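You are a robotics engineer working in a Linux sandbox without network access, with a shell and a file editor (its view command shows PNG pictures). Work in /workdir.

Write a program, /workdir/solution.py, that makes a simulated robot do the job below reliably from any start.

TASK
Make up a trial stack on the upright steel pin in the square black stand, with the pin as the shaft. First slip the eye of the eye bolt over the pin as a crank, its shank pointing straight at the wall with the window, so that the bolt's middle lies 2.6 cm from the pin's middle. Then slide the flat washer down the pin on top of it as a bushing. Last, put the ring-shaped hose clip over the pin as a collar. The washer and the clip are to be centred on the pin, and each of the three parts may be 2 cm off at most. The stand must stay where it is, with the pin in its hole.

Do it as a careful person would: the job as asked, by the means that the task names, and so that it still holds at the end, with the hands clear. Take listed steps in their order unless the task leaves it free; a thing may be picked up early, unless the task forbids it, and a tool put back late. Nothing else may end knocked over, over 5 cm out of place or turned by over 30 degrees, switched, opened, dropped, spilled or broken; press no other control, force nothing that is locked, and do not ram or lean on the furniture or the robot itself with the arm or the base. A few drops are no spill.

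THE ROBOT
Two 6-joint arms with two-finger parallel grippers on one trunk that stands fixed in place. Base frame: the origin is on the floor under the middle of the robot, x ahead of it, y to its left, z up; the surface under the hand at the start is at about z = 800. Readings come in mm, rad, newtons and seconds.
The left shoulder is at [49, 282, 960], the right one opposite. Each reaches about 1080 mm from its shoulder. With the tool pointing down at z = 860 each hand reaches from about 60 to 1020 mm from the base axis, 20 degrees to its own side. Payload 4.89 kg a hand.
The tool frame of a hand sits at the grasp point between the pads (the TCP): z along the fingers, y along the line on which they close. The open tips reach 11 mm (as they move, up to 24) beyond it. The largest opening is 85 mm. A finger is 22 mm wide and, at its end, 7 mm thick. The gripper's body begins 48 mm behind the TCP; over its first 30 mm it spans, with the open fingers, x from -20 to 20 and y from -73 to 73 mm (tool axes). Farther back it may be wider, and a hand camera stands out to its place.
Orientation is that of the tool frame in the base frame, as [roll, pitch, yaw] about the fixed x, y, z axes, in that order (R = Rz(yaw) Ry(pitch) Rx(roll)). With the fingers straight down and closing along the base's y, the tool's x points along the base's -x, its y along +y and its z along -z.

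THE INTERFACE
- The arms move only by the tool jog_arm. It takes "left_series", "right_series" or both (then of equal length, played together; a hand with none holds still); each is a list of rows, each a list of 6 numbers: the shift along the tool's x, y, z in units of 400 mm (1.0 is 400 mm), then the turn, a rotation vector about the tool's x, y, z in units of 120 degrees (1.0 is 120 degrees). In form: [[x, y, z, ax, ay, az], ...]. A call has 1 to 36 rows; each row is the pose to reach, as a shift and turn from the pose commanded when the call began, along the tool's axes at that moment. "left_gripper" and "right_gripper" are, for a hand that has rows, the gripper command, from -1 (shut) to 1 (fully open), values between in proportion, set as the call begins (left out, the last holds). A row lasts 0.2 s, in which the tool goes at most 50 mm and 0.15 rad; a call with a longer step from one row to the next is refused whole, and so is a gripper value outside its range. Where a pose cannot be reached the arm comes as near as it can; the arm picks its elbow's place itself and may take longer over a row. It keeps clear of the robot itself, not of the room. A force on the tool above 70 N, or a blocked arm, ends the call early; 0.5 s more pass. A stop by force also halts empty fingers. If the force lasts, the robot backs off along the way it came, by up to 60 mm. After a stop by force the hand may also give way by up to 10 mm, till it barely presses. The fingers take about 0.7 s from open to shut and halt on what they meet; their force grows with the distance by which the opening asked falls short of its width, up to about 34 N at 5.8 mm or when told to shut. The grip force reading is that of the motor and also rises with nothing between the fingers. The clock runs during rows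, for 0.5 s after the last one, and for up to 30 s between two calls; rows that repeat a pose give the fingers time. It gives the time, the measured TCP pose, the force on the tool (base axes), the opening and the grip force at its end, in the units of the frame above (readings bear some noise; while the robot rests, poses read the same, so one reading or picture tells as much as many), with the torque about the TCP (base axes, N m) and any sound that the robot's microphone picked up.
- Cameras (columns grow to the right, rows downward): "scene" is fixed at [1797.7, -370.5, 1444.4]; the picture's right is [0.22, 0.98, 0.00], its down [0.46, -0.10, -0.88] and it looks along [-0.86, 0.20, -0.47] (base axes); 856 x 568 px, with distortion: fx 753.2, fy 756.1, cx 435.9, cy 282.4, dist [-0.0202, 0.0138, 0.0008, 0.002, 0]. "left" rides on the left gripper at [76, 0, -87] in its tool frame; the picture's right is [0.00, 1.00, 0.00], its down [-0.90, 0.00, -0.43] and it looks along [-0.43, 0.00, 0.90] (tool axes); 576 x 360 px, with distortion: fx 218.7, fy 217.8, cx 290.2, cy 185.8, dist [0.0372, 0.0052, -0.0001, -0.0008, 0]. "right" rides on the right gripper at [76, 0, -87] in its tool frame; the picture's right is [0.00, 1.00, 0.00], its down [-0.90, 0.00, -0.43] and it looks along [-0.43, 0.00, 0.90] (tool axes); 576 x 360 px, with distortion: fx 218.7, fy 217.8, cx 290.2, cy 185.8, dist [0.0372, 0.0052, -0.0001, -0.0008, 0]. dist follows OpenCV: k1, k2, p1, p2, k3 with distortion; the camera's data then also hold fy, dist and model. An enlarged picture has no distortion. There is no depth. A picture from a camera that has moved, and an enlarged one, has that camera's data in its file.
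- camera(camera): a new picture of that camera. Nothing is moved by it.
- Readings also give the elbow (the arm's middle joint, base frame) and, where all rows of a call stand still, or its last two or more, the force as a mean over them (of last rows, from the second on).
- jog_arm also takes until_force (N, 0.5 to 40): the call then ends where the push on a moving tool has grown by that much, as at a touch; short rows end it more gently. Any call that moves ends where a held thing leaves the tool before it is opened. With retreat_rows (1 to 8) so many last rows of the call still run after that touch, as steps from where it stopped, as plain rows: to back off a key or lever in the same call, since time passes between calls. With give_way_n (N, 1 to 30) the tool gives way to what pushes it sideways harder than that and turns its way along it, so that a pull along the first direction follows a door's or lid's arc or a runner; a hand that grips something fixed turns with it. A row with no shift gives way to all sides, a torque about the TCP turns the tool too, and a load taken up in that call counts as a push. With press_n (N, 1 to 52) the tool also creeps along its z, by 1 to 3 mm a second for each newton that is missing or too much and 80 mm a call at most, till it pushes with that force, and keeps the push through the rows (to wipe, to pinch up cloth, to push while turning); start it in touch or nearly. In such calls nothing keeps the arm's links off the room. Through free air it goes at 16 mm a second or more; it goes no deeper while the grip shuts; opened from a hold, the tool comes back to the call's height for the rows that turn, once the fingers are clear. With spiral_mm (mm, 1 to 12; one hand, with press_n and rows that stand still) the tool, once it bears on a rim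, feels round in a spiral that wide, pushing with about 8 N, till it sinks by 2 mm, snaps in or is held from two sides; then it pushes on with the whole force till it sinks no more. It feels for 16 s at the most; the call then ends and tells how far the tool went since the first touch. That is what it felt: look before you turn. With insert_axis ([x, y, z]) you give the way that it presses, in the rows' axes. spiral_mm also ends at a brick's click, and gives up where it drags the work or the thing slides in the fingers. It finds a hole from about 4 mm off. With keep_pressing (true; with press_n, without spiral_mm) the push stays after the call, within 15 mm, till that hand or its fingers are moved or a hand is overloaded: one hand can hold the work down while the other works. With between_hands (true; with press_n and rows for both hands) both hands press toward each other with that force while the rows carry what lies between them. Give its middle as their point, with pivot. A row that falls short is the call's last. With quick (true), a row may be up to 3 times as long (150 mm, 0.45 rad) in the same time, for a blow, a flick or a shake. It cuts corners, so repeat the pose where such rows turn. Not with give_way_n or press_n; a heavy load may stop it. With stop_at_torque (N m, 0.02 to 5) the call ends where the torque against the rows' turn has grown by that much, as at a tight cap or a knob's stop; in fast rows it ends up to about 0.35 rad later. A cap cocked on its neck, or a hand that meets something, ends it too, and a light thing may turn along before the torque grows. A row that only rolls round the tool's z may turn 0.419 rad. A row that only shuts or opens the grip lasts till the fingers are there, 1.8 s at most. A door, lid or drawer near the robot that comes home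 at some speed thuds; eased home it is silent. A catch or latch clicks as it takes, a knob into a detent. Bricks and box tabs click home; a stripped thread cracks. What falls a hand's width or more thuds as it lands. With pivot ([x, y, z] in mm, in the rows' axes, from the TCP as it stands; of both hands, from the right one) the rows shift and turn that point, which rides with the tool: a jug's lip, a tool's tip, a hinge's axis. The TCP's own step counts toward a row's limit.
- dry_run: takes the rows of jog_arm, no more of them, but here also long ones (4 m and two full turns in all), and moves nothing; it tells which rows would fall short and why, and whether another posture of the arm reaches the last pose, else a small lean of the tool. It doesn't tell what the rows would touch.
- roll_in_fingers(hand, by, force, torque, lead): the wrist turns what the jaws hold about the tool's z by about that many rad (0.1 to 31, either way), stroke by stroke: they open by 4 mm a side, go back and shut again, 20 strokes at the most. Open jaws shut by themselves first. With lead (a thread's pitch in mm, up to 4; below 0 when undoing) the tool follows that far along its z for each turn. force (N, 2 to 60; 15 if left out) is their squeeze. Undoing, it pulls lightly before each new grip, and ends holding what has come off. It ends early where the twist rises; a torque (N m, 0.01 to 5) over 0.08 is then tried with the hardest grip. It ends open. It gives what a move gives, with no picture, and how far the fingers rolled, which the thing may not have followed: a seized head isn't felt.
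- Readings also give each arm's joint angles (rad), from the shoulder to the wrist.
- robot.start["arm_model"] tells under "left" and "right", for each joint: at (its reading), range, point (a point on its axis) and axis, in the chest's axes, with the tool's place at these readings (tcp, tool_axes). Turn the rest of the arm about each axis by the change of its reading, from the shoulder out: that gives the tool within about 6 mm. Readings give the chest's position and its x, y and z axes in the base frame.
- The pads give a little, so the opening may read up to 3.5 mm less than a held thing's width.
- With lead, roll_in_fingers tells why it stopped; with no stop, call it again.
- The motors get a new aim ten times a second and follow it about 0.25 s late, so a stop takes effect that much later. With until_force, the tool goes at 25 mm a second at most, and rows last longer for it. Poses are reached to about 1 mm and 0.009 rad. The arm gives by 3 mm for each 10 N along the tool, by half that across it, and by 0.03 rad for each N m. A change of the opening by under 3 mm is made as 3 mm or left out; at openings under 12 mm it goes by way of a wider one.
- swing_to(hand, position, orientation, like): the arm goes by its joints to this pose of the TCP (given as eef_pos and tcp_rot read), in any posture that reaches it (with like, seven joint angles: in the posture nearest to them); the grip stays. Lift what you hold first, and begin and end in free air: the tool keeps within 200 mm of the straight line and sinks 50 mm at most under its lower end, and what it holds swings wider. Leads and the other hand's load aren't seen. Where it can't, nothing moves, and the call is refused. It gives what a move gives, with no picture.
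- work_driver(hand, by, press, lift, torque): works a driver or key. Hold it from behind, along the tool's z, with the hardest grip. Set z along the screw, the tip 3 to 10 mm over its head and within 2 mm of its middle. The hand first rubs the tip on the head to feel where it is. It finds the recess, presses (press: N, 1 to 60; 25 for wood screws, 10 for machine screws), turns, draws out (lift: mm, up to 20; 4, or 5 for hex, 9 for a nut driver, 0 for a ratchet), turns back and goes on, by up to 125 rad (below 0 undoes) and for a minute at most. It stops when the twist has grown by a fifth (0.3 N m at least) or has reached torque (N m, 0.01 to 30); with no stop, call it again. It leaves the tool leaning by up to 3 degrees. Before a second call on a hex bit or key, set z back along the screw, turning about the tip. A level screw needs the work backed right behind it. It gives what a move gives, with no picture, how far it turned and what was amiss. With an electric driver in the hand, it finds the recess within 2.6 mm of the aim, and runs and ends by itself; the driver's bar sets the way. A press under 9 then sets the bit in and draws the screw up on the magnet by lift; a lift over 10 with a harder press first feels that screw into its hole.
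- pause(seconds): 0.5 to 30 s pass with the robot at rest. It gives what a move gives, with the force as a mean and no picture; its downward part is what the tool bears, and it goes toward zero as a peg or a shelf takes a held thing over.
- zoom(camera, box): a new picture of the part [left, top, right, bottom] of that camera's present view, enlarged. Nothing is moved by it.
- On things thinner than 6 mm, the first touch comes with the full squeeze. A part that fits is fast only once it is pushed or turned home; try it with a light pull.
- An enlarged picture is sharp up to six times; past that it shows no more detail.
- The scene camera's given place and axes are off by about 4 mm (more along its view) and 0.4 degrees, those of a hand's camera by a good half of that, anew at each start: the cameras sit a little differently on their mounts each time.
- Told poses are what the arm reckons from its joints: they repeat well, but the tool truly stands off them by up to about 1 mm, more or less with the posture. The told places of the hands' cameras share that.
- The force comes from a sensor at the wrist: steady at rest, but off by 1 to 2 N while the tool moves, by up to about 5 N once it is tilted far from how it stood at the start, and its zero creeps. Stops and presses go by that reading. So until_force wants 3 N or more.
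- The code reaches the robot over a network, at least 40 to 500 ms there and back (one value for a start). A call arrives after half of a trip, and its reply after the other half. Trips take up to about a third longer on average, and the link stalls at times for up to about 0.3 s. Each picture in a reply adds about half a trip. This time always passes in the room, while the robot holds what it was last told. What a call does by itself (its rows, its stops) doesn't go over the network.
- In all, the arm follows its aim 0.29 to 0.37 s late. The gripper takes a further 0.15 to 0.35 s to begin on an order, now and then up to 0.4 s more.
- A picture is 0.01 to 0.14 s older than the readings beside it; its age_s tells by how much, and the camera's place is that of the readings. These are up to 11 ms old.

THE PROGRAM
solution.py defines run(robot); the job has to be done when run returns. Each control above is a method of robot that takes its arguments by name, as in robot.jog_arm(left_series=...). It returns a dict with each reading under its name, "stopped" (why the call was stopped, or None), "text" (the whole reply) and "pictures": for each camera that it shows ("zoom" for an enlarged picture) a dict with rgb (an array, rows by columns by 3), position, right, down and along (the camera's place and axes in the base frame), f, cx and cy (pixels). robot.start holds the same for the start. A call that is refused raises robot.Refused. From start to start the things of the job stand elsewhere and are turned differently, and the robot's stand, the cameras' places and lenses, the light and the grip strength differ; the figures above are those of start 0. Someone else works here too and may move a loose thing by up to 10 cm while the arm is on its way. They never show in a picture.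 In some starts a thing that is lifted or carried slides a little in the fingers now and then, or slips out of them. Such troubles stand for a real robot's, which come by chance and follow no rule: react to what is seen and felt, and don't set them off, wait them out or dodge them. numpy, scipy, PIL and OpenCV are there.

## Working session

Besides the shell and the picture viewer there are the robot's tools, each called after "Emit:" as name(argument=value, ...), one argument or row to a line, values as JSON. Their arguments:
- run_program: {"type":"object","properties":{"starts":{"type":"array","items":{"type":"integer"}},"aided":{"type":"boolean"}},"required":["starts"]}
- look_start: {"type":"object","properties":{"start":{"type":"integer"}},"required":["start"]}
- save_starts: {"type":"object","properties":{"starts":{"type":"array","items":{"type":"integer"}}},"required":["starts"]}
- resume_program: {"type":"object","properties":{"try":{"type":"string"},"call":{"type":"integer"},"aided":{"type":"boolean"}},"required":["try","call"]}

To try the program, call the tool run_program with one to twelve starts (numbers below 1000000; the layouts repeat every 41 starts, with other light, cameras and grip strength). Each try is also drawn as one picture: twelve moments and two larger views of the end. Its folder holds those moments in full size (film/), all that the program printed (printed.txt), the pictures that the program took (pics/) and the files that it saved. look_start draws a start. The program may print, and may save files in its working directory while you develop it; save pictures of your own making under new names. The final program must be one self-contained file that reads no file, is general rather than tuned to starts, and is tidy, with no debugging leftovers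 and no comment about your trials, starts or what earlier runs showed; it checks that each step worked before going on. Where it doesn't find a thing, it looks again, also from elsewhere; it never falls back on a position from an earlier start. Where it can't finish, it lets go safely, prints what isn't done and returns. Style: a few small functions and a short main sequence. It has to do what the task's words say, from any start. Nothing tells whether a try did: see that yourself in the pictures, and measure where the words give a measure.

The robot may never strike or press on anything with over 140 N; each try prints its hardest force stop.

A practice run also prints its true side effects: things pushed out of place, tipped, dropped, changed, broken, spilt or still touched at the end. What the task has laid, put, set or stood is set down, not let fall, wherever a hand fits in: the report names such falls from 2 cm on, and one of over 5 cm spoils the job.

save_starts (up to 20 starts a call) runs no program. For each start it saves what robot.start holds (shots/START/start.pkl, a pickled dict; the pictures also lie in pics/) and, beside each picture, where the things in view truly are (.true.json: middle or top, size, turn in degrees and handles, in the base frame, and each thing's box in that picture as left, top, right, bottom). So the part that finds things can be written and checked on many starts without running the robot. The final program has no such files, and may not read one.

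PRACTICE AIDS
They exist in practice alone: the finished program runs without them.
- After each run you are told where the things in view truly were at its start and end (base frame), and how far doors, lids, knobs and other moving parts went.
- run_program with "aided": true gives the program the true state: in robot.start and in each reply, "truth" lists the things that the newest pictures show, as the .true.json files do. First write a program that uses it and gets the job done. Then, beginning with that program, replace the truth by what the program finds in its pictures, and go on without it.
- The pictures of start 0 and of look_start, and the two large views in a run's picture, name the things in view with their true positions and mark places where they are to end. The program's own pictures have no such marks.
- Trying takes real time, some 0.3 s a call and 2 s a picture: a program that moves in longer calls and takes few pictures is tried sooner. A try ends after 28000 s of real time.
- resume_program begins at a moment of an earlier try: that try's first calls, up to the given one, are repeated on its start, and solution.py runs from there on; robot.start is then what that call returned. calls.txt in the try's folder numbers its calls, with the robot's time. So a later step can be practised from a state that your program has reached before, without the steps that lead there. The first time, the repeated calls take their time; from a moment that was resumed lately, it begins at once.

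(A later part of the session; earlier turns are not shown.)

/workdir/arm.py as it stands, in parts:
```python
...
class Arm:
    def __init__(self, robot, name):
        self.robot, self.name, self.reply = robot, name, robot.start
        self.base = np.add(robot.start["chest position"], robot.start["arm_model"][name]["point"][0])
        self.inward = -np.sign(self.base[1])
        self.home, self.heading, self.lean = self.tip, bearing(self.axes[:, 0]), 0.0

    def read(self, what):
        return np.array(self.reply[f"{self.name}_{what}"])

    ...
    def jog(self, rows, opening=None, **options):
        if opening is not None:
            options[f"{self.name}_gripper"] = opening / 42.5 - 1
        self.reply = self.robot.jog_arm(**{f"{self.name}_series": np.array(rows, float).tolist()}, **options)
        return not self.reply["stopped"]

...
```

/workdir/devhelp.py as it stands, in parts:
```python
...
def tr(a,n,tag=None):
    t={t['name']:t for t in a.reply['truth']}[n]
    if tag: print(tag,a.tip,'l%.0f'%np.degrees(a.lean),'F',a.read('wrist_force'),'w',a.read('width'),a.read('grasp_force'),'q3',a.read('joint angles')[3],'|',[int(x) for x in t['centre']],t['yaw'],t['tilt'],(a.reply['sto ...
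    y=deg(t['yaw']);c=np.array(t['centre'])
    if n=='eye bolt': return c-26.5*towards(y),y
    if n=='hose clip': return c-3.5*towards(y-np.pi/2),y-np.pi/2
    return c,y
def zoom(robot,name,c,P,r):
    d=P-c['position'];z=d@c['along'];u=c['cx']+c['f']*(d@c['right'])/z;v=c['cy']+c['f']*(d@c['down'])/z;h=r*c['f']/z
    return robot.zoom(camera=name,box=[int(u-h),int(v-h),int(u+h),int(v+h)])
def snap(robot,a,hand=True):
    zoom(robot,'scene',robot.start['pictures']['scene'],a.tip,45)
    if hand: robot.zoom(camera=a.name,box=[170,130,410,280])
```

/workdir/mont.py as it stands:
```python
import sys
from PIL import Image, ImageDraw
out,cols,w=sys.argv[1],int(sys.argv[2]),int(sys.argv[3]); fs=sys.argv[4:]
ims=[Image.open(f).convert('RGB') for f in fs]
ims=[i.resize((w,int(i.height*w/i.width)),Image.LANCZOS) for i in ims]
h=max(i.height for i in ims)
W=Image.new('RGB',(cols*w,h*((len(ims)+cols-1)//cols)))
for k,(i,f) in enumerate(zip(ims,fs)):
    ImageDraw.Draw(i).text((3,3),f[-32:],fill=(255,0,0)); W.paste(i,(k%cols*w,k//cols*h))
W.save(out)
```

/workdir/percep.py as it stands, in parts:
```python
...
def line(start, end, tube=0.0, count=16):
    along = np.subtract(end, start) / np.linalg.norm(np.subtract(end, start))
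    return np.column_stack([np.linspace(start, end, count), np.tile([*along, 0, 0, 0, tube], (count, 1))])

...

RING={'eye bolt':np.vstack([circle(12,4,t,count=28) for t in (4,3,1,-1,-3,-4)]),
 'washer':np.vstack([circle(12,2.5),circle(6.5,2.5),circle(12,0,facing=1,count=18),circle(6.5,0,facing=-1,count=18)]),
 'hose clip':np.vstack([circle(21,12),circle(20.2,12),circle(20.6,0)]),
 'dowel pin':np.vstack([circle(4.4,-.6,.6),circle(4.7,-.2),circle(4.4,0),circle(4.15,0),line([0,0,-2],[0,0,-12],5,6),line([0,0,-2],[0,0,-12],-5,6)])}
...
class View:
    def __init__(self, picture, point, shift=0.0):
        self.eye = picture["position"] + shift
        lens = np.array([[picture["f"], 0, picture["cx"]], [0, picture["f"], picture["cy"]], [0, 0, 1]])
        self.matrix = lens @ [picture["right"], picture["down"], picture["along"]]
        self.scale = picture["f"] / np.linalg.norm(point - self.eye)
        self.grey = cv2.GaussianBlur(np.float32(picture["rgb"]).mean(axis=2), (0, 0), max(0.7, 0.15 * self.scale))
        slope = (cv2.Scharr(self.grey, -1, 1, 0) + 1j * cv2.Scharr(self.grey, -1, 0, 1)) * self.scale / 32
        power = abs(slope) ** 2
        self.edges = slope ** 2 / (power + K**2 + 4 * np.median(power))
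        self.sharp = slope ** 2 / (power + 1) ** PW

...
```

```bash
cd /workdir; cat > main.py <<'E'
"""Stack an eye bolt, a washer and a hose clip on the upright pin of a stand.

Lengths are in mm and angles in rad, in the base frame unless said otherwise.
"""
from collections import namedtuple

import cv2
import numpy as np
from scipy.spatial import cKDTree
from scipy.spatial.transform import Rotation

deg = np.radians
UP = np.array([0.0, 0.0, 1.0])


# ---------------------------------------------------------------- geometry

def towards(angle):
    return np.array([np.cos(angle), np.sin(angle), 0.0])


def bearing(vector):
    return np.arctan2(vector[1], vector[0])


def angle_between(a, b):
    return abs((a - b + np.pi) % (2 * np.pi) - np.pi)


def at_height(point, z):
    return np.array([point[0], point[1], z])


def apart(a, b):
    """Distance as seen from above."""
    return np.linalg.norm((a - b)[..., :2], axis=-1)


def turned(points, angle):
    return points @ np.array([towards(angle), towards(angle + np.pi / 2), UP])


def patch(x0, x1, y0, y1, z=0.0, step=1.0):
    """Points that fill a level rectangle."""
    return np.mgrid[x0:x1 + step / 2:step, y0:y1 + step / 2:step, z:z + 0.5].reshape(3, -1).T


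def disc(centre, radius, step):
    grid = patch(-radius, radius, -radius, radius, step=step)
    return centre + grid[apart(grid, 0) <= radius]


def circle(radius, z, tube=0.0, facing=0, count=36):
    """Outline rows: point, tangent, the side it is seen from (0: any), offset to a tube's silhouette."""
    out = np.array([towards(a) for a in np.linspace(0, 2 * np.pi, count, endpoint=False)])
    return np.column_stack([radius * out + z * UP, np.cross(UP, out), facing * out, np.full(count, tube)])


def tilted(outline, rotation):
    return np.column_stack([(outline[:, :9].reshape(-1, 3) @ rotation.T).reshape(-1, 9), outline[:, 9]])


# ---------------------------------------------------------------- the room and the parts

WINDOW = deg(-90)                # the wall with the window is on the robot's right
BENCH = 800.0
STAND_TOP = BENCH + 18
PIN_TOP = BENCH + 54
STAND_HALF = 45.0
STAND_HOLES = patch(-26, 26, -26, 26, step=52)
PIN_OUTLINE = np.vstack([circle(4.4, -0.6, 0.6), circle(4.7, -0.2), circle(4.4, 0), circle(4.15, 0),
                         [[0, 0, z, *UP, 0, 0, 0, side] for z in range(-12, 0, 2) for side in (5, -5)]])
SEARCH_SPOTS = [np.array([x, y + shift, BENCH])
                for x, shift in ((660, 0), (840, 60), (1020, 0)) for y in (-390, -150, 90, 330)]

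# ring: outline of the ring; lug: points on what sticks out of it; radius: of the ring;
# width: between the pads; offset: from the pads to the ring's middle; seat: height it is set down at.
Part = namedtuple("Part", "name ring lug radius width squeeze offset seat")
BOLT = Part("eye bolt", np.vstack([circle(12, 4, tube, count=28) for tube in (4, 3, 1, -1, -3, -4)]),
            patch(20, 66, -4, 4, 4), radius=16, width=8, squeeze=5, offset=30, seat=STAND_TOP)
WASHER = Part("washer", np.vstack([circle(12, 2.5), circle(12, 0, facing=1, count=18),
                                   circle(6.5, 2.5), circle(6.5, 0, facing=-1, count=18)]),
              np.empty((0, 3)), radius=12, width=24, squeeze=3.5, offset=0, seat=STAND_TOP + 8)
CLIP = Part("hose clip", np.vstack([circle(21, 12), circle(20.2, 12), circle(20.6, 0)]),
            patch(24, 29, -9, 15, 7), radius=21, width=42, squeeze=5, offset=0, seat=STAND_TOP + 8)
PARTS = (BOLT, WASHER, CLIP)

Pose = namedtuple("Pose", "centre angle")     # of a part: under its ring's middle, and its lug's bearing
GOOD_FIT = 0.35


class Failed(Exception):
    """A step could not be done."""


# ---------------------------------------------------------------- seeing

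def projection(picture):
    lens = np.array([[picture["f"], 0, picture["cx"]], [0, picture["f"], picture["cy"]], [0, 0, 1]])
    return lens @ [picture["right"], picture["down"], picture["along"]]


class View:
    """An enlarged picture whose edge directions are compared with outlines of known shape."""

    def __init__(self, picture, point, camera_shift):
        self.eye, self.matrix = picture["position"] + camera_shift, projection(picture)
        self.scale = picture["f"] / np.linalg.norm(point - self.eye)
        self.grey = cv2.GaussianBlur(np.float32(picture["rgb"]).mean(axis=2), (0, 0), max(0.7, 0.15 * self.scale))
        slope = (cv2.Scharr(self.grey, -1, 1, 0) + 1j * cv2.Scharr(self.grey, -1, 0, 1)) * self.scale / 32
        power = abs(slope) ** 2
        # Squaring drops an edge's sign: bare steel may be lighter or darker than its ground.
        self.edges = slope ** 2 / (power + 36 + 4 * np.median(power))
        self.sharp = slope ** 2 / (power + 1) ** 0.72
        self.busy = abs(self.edges) ** 3

    def pixels(self, points):
        p = (points - self.eye) @ self.matrix.T
        return (p[..., 0] + 1j * p[..., 1]) / p[..., 2]

    def sample(self, image, points, blur):
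        """The image, blurred by so many mm, where the points show; 0 outside the picture."""
        at = self.pixels(points)
        flat = np.resize(at, (at.size // 1000 + 1, 1000))
        image = cv2.GaussianBlur(np.float32(np.dstack([image.real, image.imag])), (0, 0), blur * self.scale)
        values = cv2.remap(image, np.float32(flat.real), np.float32(flat.imag), cv2.INTER_LINEAR)
        return np.resize(values[..., 0] + 1j * values[..., 1], at.shape)

    def agreement(self, field, outline, places, blur):
        """How well the edges follow the outline, for each place."""
        points, along, facing, tube = np.split(outline, [3, 6, 9], axis=1)
        points = places[:, None] + points
        side = np.cross(along, self.eye - points)
        points = points + tube * side / (np.linalg.norm(side, axis=2, keepdims=True) + 1e-9)
        across = 1j * (self.pixels(points + 0.1 * along) - self.pixels(points)) + 1e-9
        agree = (self.sample(field, points, blur) * across.conj() / across).real
        return np.average(agree, axis=1, weights=((self.eye - points) * facing).sum(axis=2) >= 0)

    def fit(self, outline, places):
        """The best place for the outline at or next to the given ones, and a score up to 1."""
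        busy = self.sample(self.busy, places, 10).real
        places = places[busy >= min(0.015, busy.max())]
        scores = [self.agreement(self.edges, outline, some, 0.5)
                  for some in np.array_split(places, len(places) // 3000 + 1)]
        best = places[np.argmax(np.concatenate(scores))]
        for radius, step, blur in ((np.clip(np.ptp(places[:, 0]) / 2, 1, 7), 0.4, 0.25), (0.6, 0.06, 0.1)):
            near = disc(best, radius, step)
            best = near[np.argmax(self.agreement(self.sharp, outline, near, blur))]
        return best, self.agreement(self.edges, outline, best[None], 0.2)[0]

    def find(self, part, places):
        """The pose of a part that lies at one of the places, or None."""
        centre, score = self.fit(part.ring, places)
        if score < GOOD_FIT:
            return None
        if not len(part.lug):
            return Pose(centre, 0.0)
        angles = deg(np.arange(360))
        busy = self.sample(self.busy, centre + [turned(part.lug, a) for a in angles], 0.5).real.mean(axis=1)
        return Pose(centre, angles[np.argmax(busy)]) if busy.max() > 0.2 else None

    def find_stand(self, spot):
        """The pose of a dark square of the stand's size near the spot, or None."""
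        corner = at_height(spot - 250, STAND_TOP)
        plan = self.sample(self.grey, corner + patch(0, 499, 0, 499), 1).real.reshape(500, 500).T
        dark = cv2.morphologyEx(np.uint8(plan < 0.55 * np.percentile(self.grey, 80)), cv2.MORPH_OPEN, np.ones((9, 9)))
        for contour in cv2.findContours(dark, cv2.RETR_LIST, cv2.CHAIN_APPROX_SIMPLE)[0]:
            (x, y), sides, angle = cv2.minAreaRect(contour)
            if np.allclose(sides, 2 * STAND_HALF + 4, atol=12) and cv2.contourArea(contour) > 0.85 * np.prod(sides):
                return Pose(corner + [x, y, 0], deg(angle))
        return None


# ---------------------------------------------------------------- moving

class Arm:
    """One arm, steered by a point that rides with the hand (focus, in tool axes).

    The hand points down, its camera on the side given by the heading, and leans
    away from the arm's base only as far as the reach demands.
    """
    TIP = np.array([0.0, 0.0, 24.0])
    HEEL = np.array([-11.0, 0.0, 24.0])      # the fingertips' lowest edge when the camera leans out
    STRETCH, SIDESTEP, WRIST, HAND = 810.0, 130.0, 100.0, 266.0

    def __init__(self, robot, name):
        self.robot, self.name, self.reply = robot, name, robot.start
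        self.base = np.add(robot.start["chest position"], robot.start["arm_model"][name]["point"][0])
        self.inward = -np.sign(self.base[1])
        self.focus = self.TIP
        picture = robot.start["pictures"][name]
        self.camera_place = (picture["position"] - self.read("eef_pos")) @ self.axes
        self.camera_matrix, self.camera_size = projection(picture) @ self.axes, picture["rgb"].shape[1::-1]
        self.camera_shift = np.zeros(3)
        self.pin = None                      # the pin's top as this arm measures it

    def read(self, what):
        return np.array(self.reply[f"{self.name}_{what}"])

    @property
    def axes(self):
        return Rotation.from_euler("xyz", self.read("tcp_rot")).as_matrix()

    @property
    def point(self):
        return self.read("eef_pos") + self.axes @ self.focus

    def in_tool(self, points):
        return (points - self.read("eef_pos")) @ self.axes

    def outward(self, point):
        return towards(bearing(point - self.base))

    def lean_for(self, tip):
        """The least lean with which the fingertips get there, else the one that gets nearest."""
        lean = deg(np.arange(0, 54, 0.5))
        wrist = np.maximum(apart(tip, self.base) - self.HAND * np.sin(lean), self.SIDESTEP)
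        out = np.sqrt(wrist ** 2 - self.SIDESTEP ** 2) - self.WRIST * np.cos(lean)
        rise = tip[2] - self.base[2] + self.HAND * np.cos(lean) - self.WRIST * np.sin(lean)
        return lean[np.argmin(np.maximum(np.hypot(out, rise), self.STRETCH))]

    def roll_for(self, point, heading):
        """The last joint's angle, counted from the gap between its two stops."""
        return (self.inward * (heading - bearing(point - self.base)) + deg(8)) % (2 * np.pi)

    def heading_for(self, point, roll=deg(18)):
        """The heading at that roll; by default with the camera on the far side."""
        return bearing(point - self.base) + self.inward * (roll - deg(8))

    def leaning(self, point, lean):
        return Rotation.from_rotvec(lean * np.cross(self.outward(point), UP)).as_matrix()

    def row(self, point, roll, lean):
        axes = self.leaning(point, lean) @ turned(np.diag([1, -1, -1]), self.heading_for(point, roll)).T
        turn = Rotation.from_matrix(self.axes.T @ axes).as_rotvec()
        return np.r_[self.in_tool(point - axes @ self.focus) / 400, turn / deg(120)]

    def jog(self, rows, opening=None, **options):
        if opening is not None:
            options[f"{self.name}_gripper"] = opening / 42.5 - 1
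        self.reply = self.robot.jog_arm(**{f"{self.name}_series": np.array(rows).tolist()}, **options)
        return not self.reply["stopped"]

    def move(self, point, heading=None, least_lean=0.0, step=35.0, **options):
        """Take the focus straight to the point; False if the move was stopped."""
        start = self.point
        lean = np.arcsin(self.axes[:, 2] @ self.outward(start))
        facing = bearing(self.leaning(start, -lean) @ self.axes[:, 0])
        heading = facing if heading is None else heading
        end_lean = max(least_lean, self.lean_for(point - self.focus[0] * towards(heading)))
        first = np.r_[start, self.roll_for(start, facing), lean]
        change = np.r_[point, self.roll_for(point, heading), end_lean] - first
        turn = np.linalg.norm(change[3:]) + apart(point, start) / 500
        count = int(max(np.linalg.norm(change[:3]) / step, turn / 0.125)) + 1
        way = np.linspace(first, first + change, count + 1)[1:]
        return all(self.jog([self.row(pose[:3], *pose[3:]) for pose in leg], **options)
                   for leg in np.array_split(way, max(count // 36, int(turn / 2.8)) + 1))

    def rise(self, z, **options):
        if self.point[2] < z - 2:
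            lean = np.arcsin(self.axes[:, 2] @ self.outward(self.point))
            self.move(at_height(self.point, z), least_lean=lean, step=12, **options)

    def feel_down(self, point, **options):
        """Go down slowly to the point or the first touch; returns the height reached."""
        self.move(point, step=3, until_force=3, **options)
        return self.point[2]

    def grip(self, opening):
        self.jog(np.zeros((5, 6)), opening)

    def holds(self, part):
        return abs(self.read("width") - part.width) < 2.2 and self.read("grasp_force") > 1.5

    def park(self):
        rest = self.base + [450, 0, 60]
        if np.linalg.norm(self.point - rest) > 20:
            self.focus = self.TIP
            self.rise(PIN_TOP + 40)
            self.move(rest, self.heading_for(rest, deg(100)))

    def look(self, point, radius):
        """A view of everything within the radius of the point."""
        seen = (self.in_tool(point + circle(radius, 0)[:, :3]) - self.camera_place) @ self.camera_matrix.T
        seen = seen[:, :2] / seen[:, 2:]
        low = np.clip(seen.min(axis=0), 0, np.subtract(self.camera_size, 30))
        high = np.clip(seen.max(axis=0), low + 30, self.camera_size)
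        reply = self.robot.zoom(camera=self.name, box=[int(v) for v in (*low, *high)])
        return View(reply["pictures"]["zoom"], point, self.axes @ self.camera_shift)

    def look_down_on(self, spot, radius):
        self.focus = self.TIP
        self.rise(PIN_TOP + 30)
        self.move(spot + 200 * UP - 90 * self.outward(spot), self.heading_for(spot), deg(20), opening=85)
        return self.look(spot, radius)

    def hides(self, points):
        """Which points the wide open hand may hide from its own camera."""
        x, y, z = (self.in_tool(points) - self.camera_place).T
        return ((x < -0.62 * z) & (abs(y) > 0.36 * z)) | (x < -1.4 * z)

    def calibrate(self, guess):
        """Look at the pin's top from three sides and solve for its place and the camera's shift on its mount."""
        self.focus, self.camera_shift = self.TIP, np.zeros(3)
        terms, seen = [], []
        self.move(guess + 70 * UP, self.heading_for(guess, deg(70)), opening=60)
        for roll, back in ((70, 70), (70, 0), (220, 10)):
            heading = self.heading_for(guess, deg(roll))
            self.move(guess + 25 * UP - back * towards(heading), heading)
            view = self.look(guess, 22)
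            top, score = view.fit(PIN_OUTLINE, disc(guess, 15, 1))
            if score < GOOD_FIT:
                return False
            ray = top - view.eye
            terms.append(np.c_[np.eye(2), -np.c_[np.eye(2), -ray[:2] / ray[2]] @ self.axes])
            seen.extend(top[:2])
        solution = np.linalg.lstsq(np.vstack(terms), seen, rcond=None)[0]
        if abs(np.vstack(terms) @ solution - seen).max() > 1 or np.linalg.norm(solution[2:]) > 14:
            return False
        self.pin, self.camera_shift = at_height(solution, PIN_TOP), solution[2:]
        return True


# ---------------------------------------------------------------- the bench

class Bench:
    """Both arms and what has been seen so far."""

    def __init__(self, robot):
        self.arms = [Arm(robot, "right"), Arm(robot, "left")]      # the one in use comes first
        self.stand = self.pin = None
        self.last_seen = {}

    def use(self, arm):
        if arm is not self.arms[0]:
            self.arms.reverse()
        self.arms[1].park()
        return arm

    def calibrated(self, arm):
        self.use(arm)
        if arm.pin is None and not (arm.calibrate(self.pin) or arm.calibrate(self.pin)):
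            raise Failed(f"the {arm.name} hand does not see the pin")
        return arm

    def scan(self, near, radius):
        """Views from above, first of one place and then of all the bench around it."""
        for spot in [at_height(near, BENCH)] + sorted(SEARCH_SPOTS, key=lambda spot: apart(spot, near)):
            arm = self.use(min(self.arms, key=lambda arm: max(apart(spot, arm.base), 1020)))
            yield spot, arm.look_down_on(spot, radius)

    def ground(self, points):
        """The points let down on the bench or the stand."""
        on_stand = abs(turned(points - self.stand.centre, -self.stand.angle)[:, :2]).max(axis=1) < STAND_HALF
        return np.c_[points[:, :2], np.where(on_stand, STAND_TOP, BENCH)]

    def find_pin(self):
        for spot, view in self.scan(np.mean(SEARCH_SPOTS, axis=0), 190):
            stand, arm = view.find_stand(spot), self.arms[0]
            stand = stand and (view := arm.look_down_on(stand.centre, 110)).find_stand(stand.centre)
            if not stand:
                continue
            shaft = patch(-3, 3, -3, 3) + np.linspace(0, (STAND_TOP - PIN_TOP) * UP, 8)[:, None]
            tops = at_height(stand.centre, PIN_TOP) + turned(STAND_HOLES, stand.angle)
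            for top in sorted(tops, key=lambda top: -view.sample(view.grey, top + shaft, 0.5).real.mean()):
                if arm.calibrate(top):
                    self.pin, self.stand = arm.pin, Pose(stand.centre + arm.pin - top, stand.angle)
                    return
        raise Failed("the stand with the pin is not to be seen")

    def find(self, part):
        """The pose of a part that is not on the pin, and points on everything else near it."""
        for spot, view in self.scan(self.last_seen.get(part.name, self.pin), 135):
            places = self.ground(disc(spot, 220, 1.5))
            off_pin = places[apart(places, self.pin) > 12]
            for other in PARTS[[p.name for p in PARTS].index(part.name):][::-1]:
                if pose := view.find(other, off_pin):
                    self.last_seen[other.name] = pose.centre
            if pose and apart(pose.centre, spot) > 60:
                view = self.arms[0].look_down_on(pose.centre, 135)
                places = self.ground(disc(pose.centre, 220, 1.5))
                pose = view.find(part, disc(pose.centre, 20, 1.5))
            if pose:
                return pose, self.clutter(view, places, part, pose)
        raise Failed(f"the {part.name} is not to be seen")

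    def clutter(self, view, places, part, pose):
        own = cKDTree(np.vstack([disc(pose.centre, part.radius, 2), pose.centre + turned(part.lug, pose.angle)])[:, :2])
        places = places[(view.sample(view.busy, places, 1).real > 0.3) & ~self.arms[0].hides(places), :2]
        stand = self.stand.centre + turned(patch(*[-STAND_HALF, STAND_HALF] * 2, step=3), self.stand.angle)
        fixed = stand if pose.centre[2] < STAND_TOP else disc(self.pin, 6, 2)
        return cKDTree(np.vstack([places[own.query(places)[0] > 8], fixed[:, :2]]))


def clearance(clutter, points):
    return clutter.query(points[:, :2])[0].min()


# ---------------------------------------------------------------- the steps

def plan_grip(bench, part, pose, clutter):
    """The arm and heading for an upright grip with room for the fingers, or None."""
    headings = {BOLT.name: [180], WASHER.name: range(0, 360, 15), CLIP.name: [0, 180]}[part.name]
    finger = patch(-11, 11, part.width / 2, part.width / 2 + 20, step=2) - [part.offset, 0, 0]
    fingers = np.vstack([finger, finger * [1, -1, 1]])
    plans = []
    for arm in bench.arms:
        for heading in pose.angle + deg(headings):
            room = clearance(clutter, pose.centre + turned(fingers, heading))
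            lean = arm.lean_for(pose.centre - part.offset * towards(heading))
            roll = arm.roll_for(pose.centre, heading)
            if room > 2 and lean < deg(3.2) and deg(15) < roll < deg(345):
                tilt = lean + arm.lean_for(bench.pin)
                plans.append((30 * tilt + abs(roll - deg(70)) / 3 - min(room, 12) / 2, arm, heading))
    return min(plans, key=lambda plan: plan[0])[1:] if plans else None


def plan_slide(arm, part, pose, clutter, nearest_x):
    """A free place within upright reach to which the part can be drawn in a straight line."""
    def cost(goal):
        way = np.linspace(pose.centre, goal, 20)[3:]
        beyond = max(0, apart(goal, arm.base) + part.offset - 905) + max(0, nearest_x - goal[0])
        room = 8 * min(clearance(clutter, way), part.radius + 15) + 3 * min(clearance(clutter, goal[None]), 65)
        return apart(goal, pose.centre) + 4 * beyond - room
    goals = disc(pose.centre, 260, 15)
    return min(goals[apart(goals, pose.centre) > 35], key=cost)


def slide_clear(bench, part, pose, clutter):
    """Set the shut fingertips into the part's ring and draw it to where it can be gripped."""
    def stretch(arm):
        wrist = pose.centre - 290 * arm.outward(pose.centre)
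        wrist_hits_pin = arm.lean_for(pose.centre + 8 * UP) > deg(41) and apart(wrist, bench.pin) < 65
        return apart(pose.centre, arm.base) + 1000 * wrist_hits_pin
    arm = min(bench.arms, key=stretch)
    short = max(0, stretch(arm) - 1090)
    if short > part.radius:
        raise Failed(f"the {part.name} is out of reach")
    bench.calibrated(arm).focus = Arm.HEEL
    hook = pose.centre - max(short, 1.5) * arm.outward(pose.centre)
    goal = plan_slide(arm, part, pose, clutter, bench.stand.centre[0] - 80)
    lean = deg(30)
    arm.move(at_height(hook - 30 * arm.outward(hook), PIN_TOP + 40), arm.heading_for(hook), lean, opening=0)
    arm.move(hook + 22 * UP, least_lean=lean)
    touch = arm.feel_down(hook - 3 * UP, least_lean=lean)
    z = touch + (1.5 if part is CLIP and touch < hook[2] + 3 else -1.0)
    arm.move(at_height(hook, z), least_lean=lean)
    arm.move(at_height(goal, z), arm.heading_for(goal), lean, step=10)
    bench.last_seen[part.name] = arm.point


def pick_up(arm, part, pose, heading):
    """Look once more from close by, then grip the part and lift it; False if it is not in the hand."""
    arm.focus = Arm.TIP + [part.offset, 0, 0]
    arm.move(at_height(pose.centre, PIN_TOP + 25), heading, opening=part.width + 30)
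    arm.move(pose.centre + 28 * UP, heading)
    close = arm.look(pose.centre, part.radius + 15 + part.offset).find(part, disc(pose.centre, 14, 1.5))
    if not close or angle_between(close.angle, pose.angle) > deg(20):
        return False
    heading += close.angle - pose.angle
    arm.move(close.centre + 18 * UP, heading, step=3, opening=part.width + 14)
    if arm.feel_down(close.centre - 8 * UP, heading=heading) > close.centre[2] + 2:
        return False
    arm.grip(part.width - part.squeeze)
    if not arm.holds(part):
        arm.grip(part.width + 14)
        return False
    return True


def carry(arm, part):
    """Take the held part beside the pin, low over the bench; returns the heading to thread it with."""
    start, roll = arm.point, arm.roll_for(arm.point, bearing(arm.axes[:, 0]))
    headings = [WINDOW + np.pi] if part is BOLT else [WINDOW + np.pi, WINDOW]
    heading = min(headings, key=lambda heading: abs(arm.roll_for(arm.pin, heading) - roll))
    if apart(start, arm.pin) > 90:
        arm.rise(STAND_TOP + 16)
        if arm.holds(part):
            arm.move(at_height(arm.pin + 85 * towards(bearing(start - arm.pin)), STAND_TOP + 16), heading, step=20)
    arm.rise(PIN_TOP + 7)
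    return heading


def aim(arm, part, heading, gripped):
    """Measure the pin's top and the held ring side by side; the ring becomes the focus. False if it sits badly."""
    if not arm.move(arm.pin + 7 * UP - (part.radius + 14) * towards(heading), heading, step=20):
        return False
    top, score = arm.look(arm.pin, 14).fit(PIN_OUTLINE, disc(arm.pin, 4, 0.5))
    if score > GOOD_FIT:
        arm.pin = top
    ring = tilted(part.ring, arm.axes @ gripped.T)
    centre, score = arm.look(arm.point, part.radius + 8).fit(ring, disc(arm.point, 12, 1))
    if score > GOOD_FIT:
        arm.focus = arm.in_tool(centre)
    return score > GOOD_FIT


def thread(arm, part):
    """Bring the gripped part over the pin and down to its seat; True once it is there."""
    gripped = arm.axes
    heading = carry(arm, part)
    for nudge in (0, 0, 0.8, -0.8):
        if not (arm.holds(part) and aim(arm, part, heading, gripped)):
            break
        over = arm.pin + nudge * towards(heading)
        for height in (7, 4, 2):
            arm.move(over + height * UP, heading, step=12)
        if arm.holds(part) and arm.feel_down(at_height(over, part.seat - 2), heading=heading) < part.seat + 6:
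            return True
        arm.rise(PIN_TOP + 7)
    return False


def let_go(arm, part):
    arm.grip(part.width + 12)
    arm.rise(PIN_TOP + 25)


def put_back(arm, part, pose, heading):
    arm.rise(PIN_TOP + 7)
    arm.move(at_height(pose.centre, PIN_TOP + 7), heading, step=20)
    arm.feel_down(pose.centre - 3 * UP)


def is_seated(arm, part):
    """Look down the pin: does the part lie around it, and the bolt's shank point at the window?"""
    heading = bearing(arm.axes[:, 0])
    arm.focus = Arm.TIP
    arm.move(arm.pin + 25 * UP - 70 * towards(heading), heading, opening=85)
    seat = at_height(arm.pin, part.seat)
    pose = arm.look(seat, part.radius + 15 + part.offset).find(part, disc(seat, 8, 1))
    return bool(pose) and (part is not BOLT or angle_between(pose.angle, WINDOW) < deg(12))


def stack(bench, part):
    for _ in range(8):
        pose, clutter = bench.find(part)
        plan = plan_grip(bench, part, pose, clutter)
        if not plan:
            slide_clear(bench, part, pose, clutter)
            continue
        arm, heading = bench.calibrated(plan[0]), plan[1]
        if not pick_up(arm, part, pose, heading):
            continue
        if not thread(arm, part) and arm.holds(part):
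            put_back(arm, part, pose, heading)
        bench.last_seen[part.name] = arm.point
        let_go(arm, part)
        if apart(arm.point, arm.pin) < 20 and is_seated(arm, part):
            return
    raise Failed(f"the {part.name} could not be put on the pin")


def run(robot):
    bench, waiting = Bench(robot), list(PARTS)
    try:
        bench.find_pin()
        while waiting:
            stack(bench, waiting[0])
            waiting.pop(0)
        print("The stack is made up.")
    except (Failed, robot.Refused) as trouble:
        print(f"Not on the pin: {', '.join(part.name for part in waiting)} ({trouble}).")
    bench.arms[0].park()
E
cat > dev.py <<'E'


# ======== dev logging
import pickle, sys, time
np.set_printoptions(precision=1,suppress=True,linewidth=200)
_S=dict(T={},D=[],n=0,t=0)
def _t(n):
    t=_S['T'].get(n)
    return '' if not t else 'T%s y%d t%d'%([int(x) for x in t['centre']],t['yaw'],t['tilt'])
class _R:
    def __init__(s,r): s._r=r;s.start=r.start;s.Refused=r.Refused
    def __getattr__(s,k):
        def f(**kw):
            r=getattr(s._r,k)(**kw);_S['n']+=1
            _S['T'].update({t['name']:t for t in r.get('truth',[])});_S['t']=r.get('clock',_S['t'])
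            if k=='zoom': _S['pic']=r['pictures']['zoom']
            if r['stopped'] and 'as much as was asked' not in r['stopped']: print('   !STOP',_S['n'],r['stopped'][:90])
            if 'short' in r['text']: print('   !SHORT',_S['n'],[l[:160] for l in r['text'].split('\n') if 'short' in l])
            return r
        return f
_look=Arm.look
def look(self,point,radius):
    v=_look(self,point,radius);v.n=_S['n']
    _S['D'].append(dict(n=v.n,who=sys._getframe(1).f_code.co_name,part=_S.get('part'),pic=_S['pic'],P=point,rad=radius,shift=self.axes@self.camera_shift,axes=self.axes,tcp=self.read('eef_pos'),T=dict(_S['T'])))
    return v
Arm.look=look
_fit=View.fit
def fit(self,outline,places):
    p,s=_fit(self,outline,places);_S.setdefault('fits',[]).append('%.2f'%s);return p,s
View.fit=fit
def _wrap(owner,name,show):
    f=getattr(owner,name) if owner else globals()[name]
    def g(*a,**k):
        for x in a:
            if isinstance(x,Part): _S['part']=x.name
        r=f(*a,**k);print('%3d %s'%(_S['n'],name),show(r,*a),' '.join(_S.pop('fits',[])[-9:]),_t(_S.get('part')));return r
    setattr(owner,name,g) if owner else globals().__setitem__(name,g)
def _a(a): return '%s w%s g%s'%(a.point,a.read('width'),a.read('grasp_force'))
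_wrap(Arm,'calibrate',lambda r,a,g:'%s %s %s %s'%(a.name,r,a.pin,a.camera_shift))
_wrap(Bench,'find',lambda r,b,p:'%s %s %d'%(p.name,r[0].centre,np.degrees(r[0].angle)))
_wrap(None,'slide_clear',lambda r,b,*_:b.arms[0].name+_a(b.arms[0]))
_wrap(None,'pick_up',lambda r,a,*_:'%s %s %s'%(r,a.name,_a(a)))
_wrap(None,'aim',lambda r,a,*_:'%s pin%s focus%s w%s'%(r,a.pin,a.focus,a.read('width')))
_wrap(None,'thread',lambda r,a,*_:'%s %s'%(r,_a(a)))
_wrap(None,'is_seated',lambda r,a,*_:r)
_run=run
def run(robot):
    r=_R(robot)
    try: _run(r)
    finally:
        c=robot.start['pictures']['scene'];P=[d['P'] for d in _S['D'] if d['who']=='calibrate']
        if P:
            p=projection(c)@(P[-1]-25*UP-c['position']);h=45*c['f']/p[2];u,v=p[:2]/p[2]
            r.zoom(camera='scene',box=[int(u-h),int(v-h),int(u+h),int(v+h)]);cv2.imwrite('end.png',_S['pic']['rgb'][...,::-1])
        pickle.dump(_S['D'],open('data.pkl','wb'));print('cpu %.0f'%time.process_time())
E
cat main.py dev.py > solution.py
```

```text
(no output)
```

Emit:
run_program(
  starts=[0,3,7],
  aided=true,
)

```text
start 0: the program ran to its end; ended at 286 s after 142 calls; force stops 0; side effects: pin stand was pushed out of place; pin stand was to be left alone; picture: runs/009_start0/film.png
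truly, at the start (base frame, mm): eye bolt middle [1055.0, -153.0, 804.0], turned -90.0 degrees; white bench top [945.0, -250.0, 800.0], turned -90.0 degrees; washer middle [702.0, -206.0, 801.0], turned 73.0 degrees; hose clip middle [1007.0, 34.0, 806.0], turned -89.0 degrees; dowel pin middle [863.0, -24.0, 829.0], turned -135.0 degrees
truly, at the end (base frame, mm): eye bolt middle [936.0, -274.0, 804.0], turned 125.0 degrees; white bench top [945.0, -250.0, 800.0], turned -90.0 degrees; washer middle [702.0, -206.0, 801.0], turned 73.0 degrees; hose clip middle [1007.0, 34.0, 806.0], turned -89.0 degrees
truly, parts that move: bench scale tare button slides from 0 (shut) to 2 (open) mm: -0 at the start, -0 to -0 on the way, -0 at the end
 13 calibrate right True [864.  -24.9 854. ] [ 0.4 -1.1 -1.4] 0.62 0.74 0.67 
 27 find eye bolt [1056.1 -126.9  800. ] 272 0.43 0.30 0.33 0.58 0.33 0.29 0.64 0.52 0.55 T[1055, -153, 804] y-90 t0
 32 slide_clear right[ 900.3 -192.3  800.9] w0.0 g27.0  T[903, -217, 804] y-90 t0
 35 find eye bolt [ 903.4 -191.5  800. ] 272 0.28 0.55 0.58 T[902, -217, 804] y-90 t0
 41 pick_up True right [ 904.6 -190.7  799.9] w7.7 g29.0 0.56 T[904, -217, 804] y-91 t0
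 47 aim True pin[864.1 -24.9 854. ] focus[32.1  1.2 24. ] w7.7 0.78 0.62 T[864, -81, 862] y-90 t9
 55 aim True pin[864.1 -24.9 854. ] focus[31.6  1.3 24. ] w7.7 0.08 0.63 T[863, -84, 862] y-90 t4
 59 thread True [864.6 -25.1 822.4] w7.7 g19.6  T[863, -53, 824] y-90 t3
 63 is_seated True 0.73 T[863, -53, 822] y-90 t0
 68 find washer [904.5 -44.6 800. ] 0 0.24 0.38 0.35 T[702, -206, 801] y73 t0
 73 slide_clear right[ 914.1 -169.   817.2] w0.0 g22.1  T[702, -206, 801] y73 t0
 76 find washer [ 897.9 -126.1  800. ] 0 0.28 0.61 T[702, -206, 801] y73 t0
 81 slide_clear right[ 908.  -266.   820.9] w0.0 g27.5  T[702, -206, 801] y73 t0
 86 find washer [ 907.  -205.1  800. ] 0 0.21 0.54 0.55 T[702, -206, 801] y73 t0
 91 slide_clear right[ 946.9 -209.8  803.3] w0.0 g23.8  T[702, -206, 801] y73 t0
 94 find washer [ 946.4 -212.2  800. ] 0 0.24 0.58 T[702, -206, 801] y73 t0
101 pick_up False right [ 949.6 -210.6  798.5] w38.1 g0.1 0.47 T[702, -206, 801] y73 t0
104 find washer [ 947.2 -206.9  800. ] 0 0.25 0.53 T[702, -206, 801] y73 t0
109 slide_clear right[ 942.1 -302.   803.1] w0.0 g24.0  T[702, -206, 801] y73 t0
112 find washer [ 946.7 -302.8  800. ] 0 0.30 0.55 T[702, -206, 801] y73 t0
119 pick_up False right [ 947.6 -300.1  798.5] w38.5 g0.0 0.47 T[702, -206, 801] y73 t0
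122 find washer [ 949.  -301.6  800. ] 0 0.30 0.58 T[702, -206, 801] y73 t0
129 pick_up False right [ 949.7 -299.6  798.7] w38.5 g0.0 0.48 T[702, -206, 801] y73 t0
132 find washer [ 950.8 -300.3  800. ] 0 0.25 0.56 T[702, -206, 801] y73 t0
139 pick_up False right [ 951.6 -298.4  798.7] w38.5 g0.3 0.48 T[702, -206, 801] y73 t0
Not on the pin: washer, hose clip (the washer could not be put on the pin).
cpu 27

start 3: the program ran to its end; ended at 198 s after 111 calls; force stops 0; side effects: none; picture: runs/009_start3/film.png
truly, at the start (base frame, mm): eye bolt middle [798.0, -224.0, 804.0], turned -90.0 degrees; white bench top [845.0, -200.0, 800.0], turned -90.0 degrees; washer middle [615.0, -60.0, 801.0], turned 63.0 degrees; hose clip middle [894.0, 182.0, 806.0], turned -53.0 degrees; dowel pin middle [763.0, 26.0, 829.0], turned -135.0 degrees; pin stand middle [763.0, -11.0, 809.0], turned -135.0 degrees
truly, at the end (base frame, mm): eye bolt middle [763.0, -1.0, 822.0], turned -90.0 degrees; white bench top [845.0, -200.0, 800.0], turned -90.0 degrees; washer middle [763.0, 26.0, 827.0], turned 77.0 degrees; hose clip middle [762.0, 22.0, 829.0], turned -6.0 degrees
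truly, parts that move: pendant reverse key slides from 0 (shut) to 2 (open) mm: -0 at the start, -0 to -0 on the way, -0 at the end
 13 calibrate right True [761.7  25.4 854. ] [-1.6 -1.8  2.6] 0.60 0.72 0.73 
 23 find eye bolt [ 795.7 -198.4  800. ] 272 0.26 0.49 0.23 0.30 0.14 0.25 0.55 0.53 0.59 T[798, -224, 804] y-90 t0
 29 pick_up True right [ 796.2 -197.3  799.7] w7.4 g14.3 0.53 T[795, -224, 804] y-92 t0
 35 aim True pin[761.6  25.2 854. ] focus[29.6 -1.6 24. ] w7.4 0.78 0.59 T[761, -31, 865] y-90 t0
 39 thread True [761.5  25.1 817.9] w7.4 g15.3  T[763, -1, 822] y-90 t0
 43 is_seated True 0.66 T[763, -1, 822] y-90 t0
 54 find washer [612.6 -62.4 800. ] 0 0.22 0.27 0.28 0.32 0.27 0.14 0.18 0.82 0.51 T[615, -60, 801] y63 t0
 62 calibrate left True [762.2  25.5 854. ] [-0.5 -1.1 -2.7] 0.72 0.67 0.63 T[615, -60, 801] y63 t0
 69 pick_up True left [614.1 -60.7 799.8] w23.0 g7.9 0.80 T[614, -60, 801] y63 t0
 75 aim True pin[761.9  25.5 854. ] focus[-0.9  1.1 24. ] w23.0 0.67 0.79 T[763, 53, 862] y77 t0
 79 thread True [761.7  25.6 826.1] w23.0 g7.7  T[763, 26, 827] y77 t0
 83 is_seated True 0.72 T[763, 26, 827] y77 t0
 88 find hose clip [896.7 185.1 800. ] 218 0.46 0.64 T[894, 182, 806] y-53 t0
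 94 pick_up True left [895.  182.4 798.4] w41.7 g14.7 0.52 T[894, 182, 806] y-53 t0
100 aim True pin[762.1  25.5 854. ] focus[-3.3  1.  24. ] w41.7 0.76 0.51 T[761, 59, 869] y-6 t0
104 thread True [762.2  25.3 824.6] w41.7 g14.0  T[763, 21, 832] y-6 t0
108 is_seated True 0.36 T[762, 22, 829] y-6 t13
The stack is made up.
cpu 21

start 7: the program ran to its end; ended at 265 s after 150 calls; force stops 0; side effects: washer was let fall 5 cm into its place; picture: runs/009_start7/film.png
truly, at the start (base frame, mm): eye bolt middle [1015.0, -116.0, 804.0], turned -90.0 degrees; white bench top [945.0, -150.0, 800.0], turned -90.0 degrees; washer middle [696.0, 58.0, 801.0], turned -83.0 degrees; hose clip middle [985.0, 117.0, 806.0], turned 168.0 degrees; dowel pin middle [863.0, 76.0, 829.0], turned -135.0 degrees; pin stand middle [863.0, 39.0, 809.0], turned -135.0 degrees
truly, at the end (base frame, mm): eye bolt middle [862.0, 49.0, 822.0], turned -90.0 degrees; white bench top [945.0, -150.0, 800.0], turned -90.0 degrees; washer middle [862.0, 75.0, 827.0], turned 128.0 degrees; hose clip middle [860.0, 81.0, 828.0], turned -171.0 degrees
 13 calibrate right True [862.1  77.2 854. ] [-0.3  1.9 -0.2] 0.70 0.72 0.68 
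 24 find eye bolt [1015.9  -90.4  800. ] 272 0.28 0.29 0.55 0.25 0.30 0.75 0.56 0.58 0.64 T[1015, -116, 804] y-90 t0
 30 slide_clear right[ 890.5 -155.2  801.2] w0.0 g26.7  T[892, -180, 804] y-92 t0
 33 find eye bolt [ 891.4 -151.3  800. ] 269 0.29 0.57 0.64 T[892, -180, 804] y-92 t0
 39 pick_up True right [ 891.1 -151.6  800.3] w7.6 g31.9 0.60 T[890, -181, 804] y-93 t0
 45 aim True pin[862.1  77.  854. ] focus[28.8 -0.5 24. ] w7.6 0.79 0.70 T[862, 18, 865] y-90 t3
 49 thread True [861.9  76.5 820.3] w7.6 g32.0  T[862, 49, 823] y-90 t4
 53 is_seated True 0.73 T[862, 49, 822] y-90 t0
 60 find washer [694.3  58.4 800. ] 0 0.24 0.29 0.27 0.78 0.59 T[696, 58, 801] y-83 t0
 68 calibrate left True [862.3  75.9 854. ] [-2.1  0.9  1.2] 0.62 0.75 0.63 T[696, 58, 801] y-83 t0
 75 pick_up True left [695.1  57.9 799.7] w23.6 g14.0 0.82 T[695, 58, 801] y-83 t0
 81 aim False pin[862.1  76.  854. ] focus[ 0.  0. 24.] w19.6 0.67 0.12 T[896, 158, 812] y-115 t70
 81 thread False [862.5 102.  860.7] w19.6 g0.1  T[896, 158, 812] y-115 t70
 88 find washer [926.8 196.7 800. ] 0 0.55 0.72 0.63 T[927, 198, 801] y141 t180
 95 pick_up False left [926.9 198.2 802.2] w38.4 g0.1 0.87 T[929, 199, 801] y142 t180
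 98 find washer [928.9 196.9 800. ] 0 0.59 0.64 T[929, 199, 801] y142 t180
104 pick_up True left [928.4 199.2 799.6] w23.6 g14.2 0.86 T[929, 198, 801] y143 t180
110 aim True pin[862.1  75.9 854. ] focus[-0.   0.5 24. ] w23.6 0.69 0.85 T[863, 101, 863] y128 t180
114 thread True [861.5  76.1 825.6] w23.6 g13.2  T[862, 75, 827] y128 t180
118 is_seated True 0.69 T[862, 75, 827] y128 t180
121 find hose clip [982.3 106.5 800. ] 80 0.67 T[985, 117, 806] y168 t0
126 slide_clear left[917.1 146.2 801.4] w0.0 g28.1  T[931, 140, 806] y116 t0
129 find hose clip [924.3 131.9 800. ] 35 0.66 T[931, 140, 806] y116 t0
135 pick_up True left [924.3 138.2 797.9] w41.6 g21.5 0.62 T[931, 141, 806] y115 t0
139 aim True pin[862.1  75.9 854. ] focus[-1.7  0.6 24. ] w41.6 0.76 0.41 T[861, 118, 869] y-173 t0
143 thread True [861.4  75.6 824.1] w41.6 g20.8  T[862, 81, 832] y-173 t0
147 is_seated True 0.53 T[860, 81, 828] y-171 t13
The stack is made up.
cpu 23
```

```bash
cd /workdir; for d in runs/009*; do echo $d; cut -c1-200 $d/printed.txt; done; python3 mont.py pics/a.png 3 500 runs/009*/end.png
```

```text
runs/009_start0
 13 calibrate right True [864.  -24.9 854. ] [ 0.4 -1.1 -1.4] 0.62 0.74 0.67 
 27 find eye bolt [1056.1 -126.9  800. ] 272 0.43 0.30 0.33 0.58 0.33 0.29 0.64 0.52 0.55 T[1055, -153, 804] y-90 t0
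 32 slide_clear right[ 900.3 -192.3  800.9] w0.0 g27.0  T[903, -217, 804] y-90 t0
 35 find eye bolt [ 903.4 -191.5  800. ] 272 0.28 0.55 0.58 T[902, -217, 804] y-90 t0
 41 pick_up True right [ 904.6 -190.7  799.9] w7.7 g29.0 0.56 T[904, -217, 804] y-91 t0
 47 aim True pin[864.1 -24.9 854. ] focus[32.1  1.2 24. ] w7.7 0.78 0.62 T[864, -81, 862] y-90 t9
 55 aim True pin[864.1 -24.9 854. ] focus[31.6  1.3 24. ] w7.7 0.08 0.63 T[863, -84, 862] y-90 t4
 59 thread True [864.6 -25.1 822.4] w7.7 g19.6  T[863, -53, 824] y-90 t3
 63 is_seated True 0.73 T[863, -53, 822] y-90 t0
 68 find washer [904.5 -44.6 800. ] 0 0.24 0.38 0.35 T[702, -206, 801] y73 t0
 73 slide_clear right[ 914.1 -169.   817.2] w0.0 g22.1  T[702, -206, 801] y73 t0
 76 find washer [ 897.9 -126.1  800. ] 0 0.28 0.61 T[702, -206, 801] y73 t0
 81 slide_clear right[ 908.  -266.   820.9] w0.0 g27.5  T[702, -206, 801] y73 t0
 86 find washer [ 907.  -205.1  800. ] 0 0.21 0.54 0.55 T[702, -206, 801] y73 t0
 91 slide_clear right[ 946.9 -209.8  803.3] w0.0 g23.8  T[702, -206, 801] y73 t0
 94 find washer [ 946.4 -212.2  800. ] 0 0.24 0.58 T[702, -206, 801] y73 t0
101 pick_up False right [ 949.6 -210.6  798.5] w38.1 g0.1 0.47 T[702, -206, 801] y73 t0
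104 find washer [ 947.2 -206.9  800. ] 0 0.25 0.53 T[702, -206, 801] y73 t0
109 slide_clear right[ 942.1 -302.   803.1] w0.0 g24.0  T[702, -206, 801] y73 t0
112 find washer [ 946.7 -302.8  800. ] 0 0.30 0.55 T[702, -206, 801] y73 t0
119 pick_up False right [ 947.6 -300.1  798.5] w38.5 g0.0 0.47 T[702, -206, 801] y73 t0
122 find washer [ 949.  -301.6  800. ] 0 0.30 0.58 T[702, -206, 801] y73 t0
129 pick_up False right [ 949.7 -299.6  798.7] w38.5 g0.0 0.48 T[702, -206, 801] y73 t0
132 find washer [ 950.8 -300.3  800. ] 0 0.25 0.56 T[702, -206, 801] y73 t0
139 pick_up False right [ 951.6 -298.4  798.7] w38.5 g0.3 0.48 T[702, -206, 801] y73 t0
Not on the pin: washer, hose clip (the washer could not be put on the pin).
cpu 27
runs/009_start3
 13 calibrate right True [761.7  25.4 854. ] [-1.6 -1.8  2.6] 0.60 0.72 0.73 
 23 find eye bolt [ 795.7 -198.4  800. ] 272 0.26 0.49 0.23 0.30 0.14 0.25 0.55 0.53 0.59 T[798, -224, 804] y-90 t0
 29 pick_up True right [ 796.2 -197.3  799.7] w7.4 g14.3 0.53 T[795, -224, 804] y-92 t0
 35 aim True pin[761.6  25.2 854. ] focus[29.6 -1.6 24. ] w7.4 0.78 0.59 T[761, -31, 865] y-90 t0
 39 thread True [761.5  25.1 817.9] w7.4 g15.3  T[763, -1, 822] y-90 t0
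 43 is_seated True 0.66 T[763, -1, 822] y-90 t0
 54 find washer [612.6 -62.4 800. ] 0 0.22 0.27 0.28 0.32 0.27 0.14 0.18 0.82 0.51 T[615, -60, 801] y63 t0
 62 calibrate left True [762.2  25.5 854. ] [-0.5 -1.1 -2.7] 0.72 0.67 0.63 T[615, -60, 801] y63 t0
 69 pick_up True left [614.1 -60.7 799.8] w23.0 g7.9 0.80 T[614, -60, 801] y63 t0
 75 aim True pin[761.9  25.5 854. ] focus[-0.9  1.1 24. ] w23.0 0.67 0.79 T[763, 53, 862] y77 t0
 79 thread True [761.7  25.6 826.1] w23.0 g7.7  T[763, 26, 827] y77 t0
 83 is_seated True 0.72 T[763, 26, 827] y77 t0
 88 find hose clip [896.7 185.1 800. ] 218 0.46 0.64 T[894, 182, 806] y-53 t0
 94 pick_up True left [895.  182.4 798.4] w41.7 g14.7 0.52 T[894, 182, 806] y-53 t0
100 aim True pin[762.1  25.5 854. ] focus[-3.3  1.  24. ] w41.7 0.76 0.51 T[761, 59, 869] y-6 t0
104 thread True [762.2  25.3 824.6] w41.7 g14.0  T[763, 21, 832] y-6 t0
108 is_seated True 0.36 T[762, 22, 829] y-6 t13
The stack is made up.
cpu 21
runs/009_start7
 13 calibrate right True [862.1  77.2 854. ] [-0.3  1.9 -0.2] 0.70 0.72 0.68 
 24 find eye bolt [1015.9  -90.4  800. ] 272 0.28 0.29 0.55 0.25 0.30 0.75 0.56 0.58 0.64 T[1015, -116, 804] y-90 t0
 30 slide_clear right[ 890.5 -155.2  801.2] w0.0 g26.7  T[892, -180, 804] y-92 t0
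 33 find eye bolt [ 891.4 -151.3  800. ] 269 0.29 0.57 0.64 T[892, -180, 804] y-92 t0
 39 pick_up True right [ 891.1 -151.6  800.3] w7.6 g31.9 0.60 T[890, -181, 804] y-93 t0
 45 aim True pin[862.1  77.  854. ] focus[28.8 -0.5 24. ] w7.6 0.79 0.70 T[862, 18, 865] y-90 t3
 49 thread True [861.9  76.5 820.3] w7.6 g32.0  T[862, 49, 823] y-90 t4
 53 is_seated True 0.73 T[862, 49, 822] y-90 t0
 60 find washer [694.3  58.4 800. ] 0 0.24 0.29 0.27 0.78 0.59 T[696, 58, 801] y-83 t0
 68 calibrate left True [862.3  75.9 854. ] [-2.1  0.9  1.2] 0.62 0.75 0.63 T[696, 58, 801] y-83 t0
 75 pick_up True left [695.1  57.9 799.7] w23.6 g14.0 0.82 T[695, 58, 801] y-83 t0
 81 aim False pin[862.1  76.  854. ] focus[ 0.  0. 24.] w19.6 0.67 0.12 T[896, 158, 812] y-115 t70
 81 thread False [862.5 102.  860.7] w19.6 g0.1  T[896, 158, 812] y-115 t70
 88 find washer [926.8 196.7 800. ] 0 0.55 0.72 0.63 T[927, 198, 801] y141 t180
 95 pick_up False left [926.9 198.2 802.2] w38.4 g0.1 0.87 T[929, 199, 801] y142 t180
 98 find washer [928.9 196.9 800. ] 0 0.59 0.64 T[929, 199, 801] y142 t180
104 pick_up True left [928.4 199.2 799.6] w23.6 g14.2 0.86 T[929, 198, 801] y143 t180
110 aim True pin[862.1  75.9 854. ] focus[-0.   0.5 24. ] w23.6 0.69 0.85 T[863, 101, 863] y128 t180
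114 thread True [861.5  76.1 825.6] w23.6 g13.2  T[862, 75, 827] y128 t180
118 is_seated True 0.69 T[862, 75, 827] y128 t180
121 find hose clip [982.3 106.5 800. ] 80 0.67 T[985, 117, 806] y168 t0
126 slide_clear left[917.1 146.2 801.4] w0.0 g28.1  T[931, 140, 806] y116 t0
129 find hose clip [924.3 131.9 800. ] 35 0.66 T[931, 140, 806] y116 t0
135 pick_up True left [924.3 138.2 797.9] w41.6 g21.5 0.62 T[931, 141, 806] y115 t0
139 aim True pin[862.1  75.9 854. ] focus[-1.7  0.6 24. ] w41.6 0.76 0.41 T[861, 118, 869] y-173 t0
143 thread True [861.4  75.6 824.1] w41.6 g20.8  T[862, 81, 832] y-173 t0
147 is_seated True 0.53 T[860, 81, 828] y-171 t13
The stack is made up.
cpu 23
```

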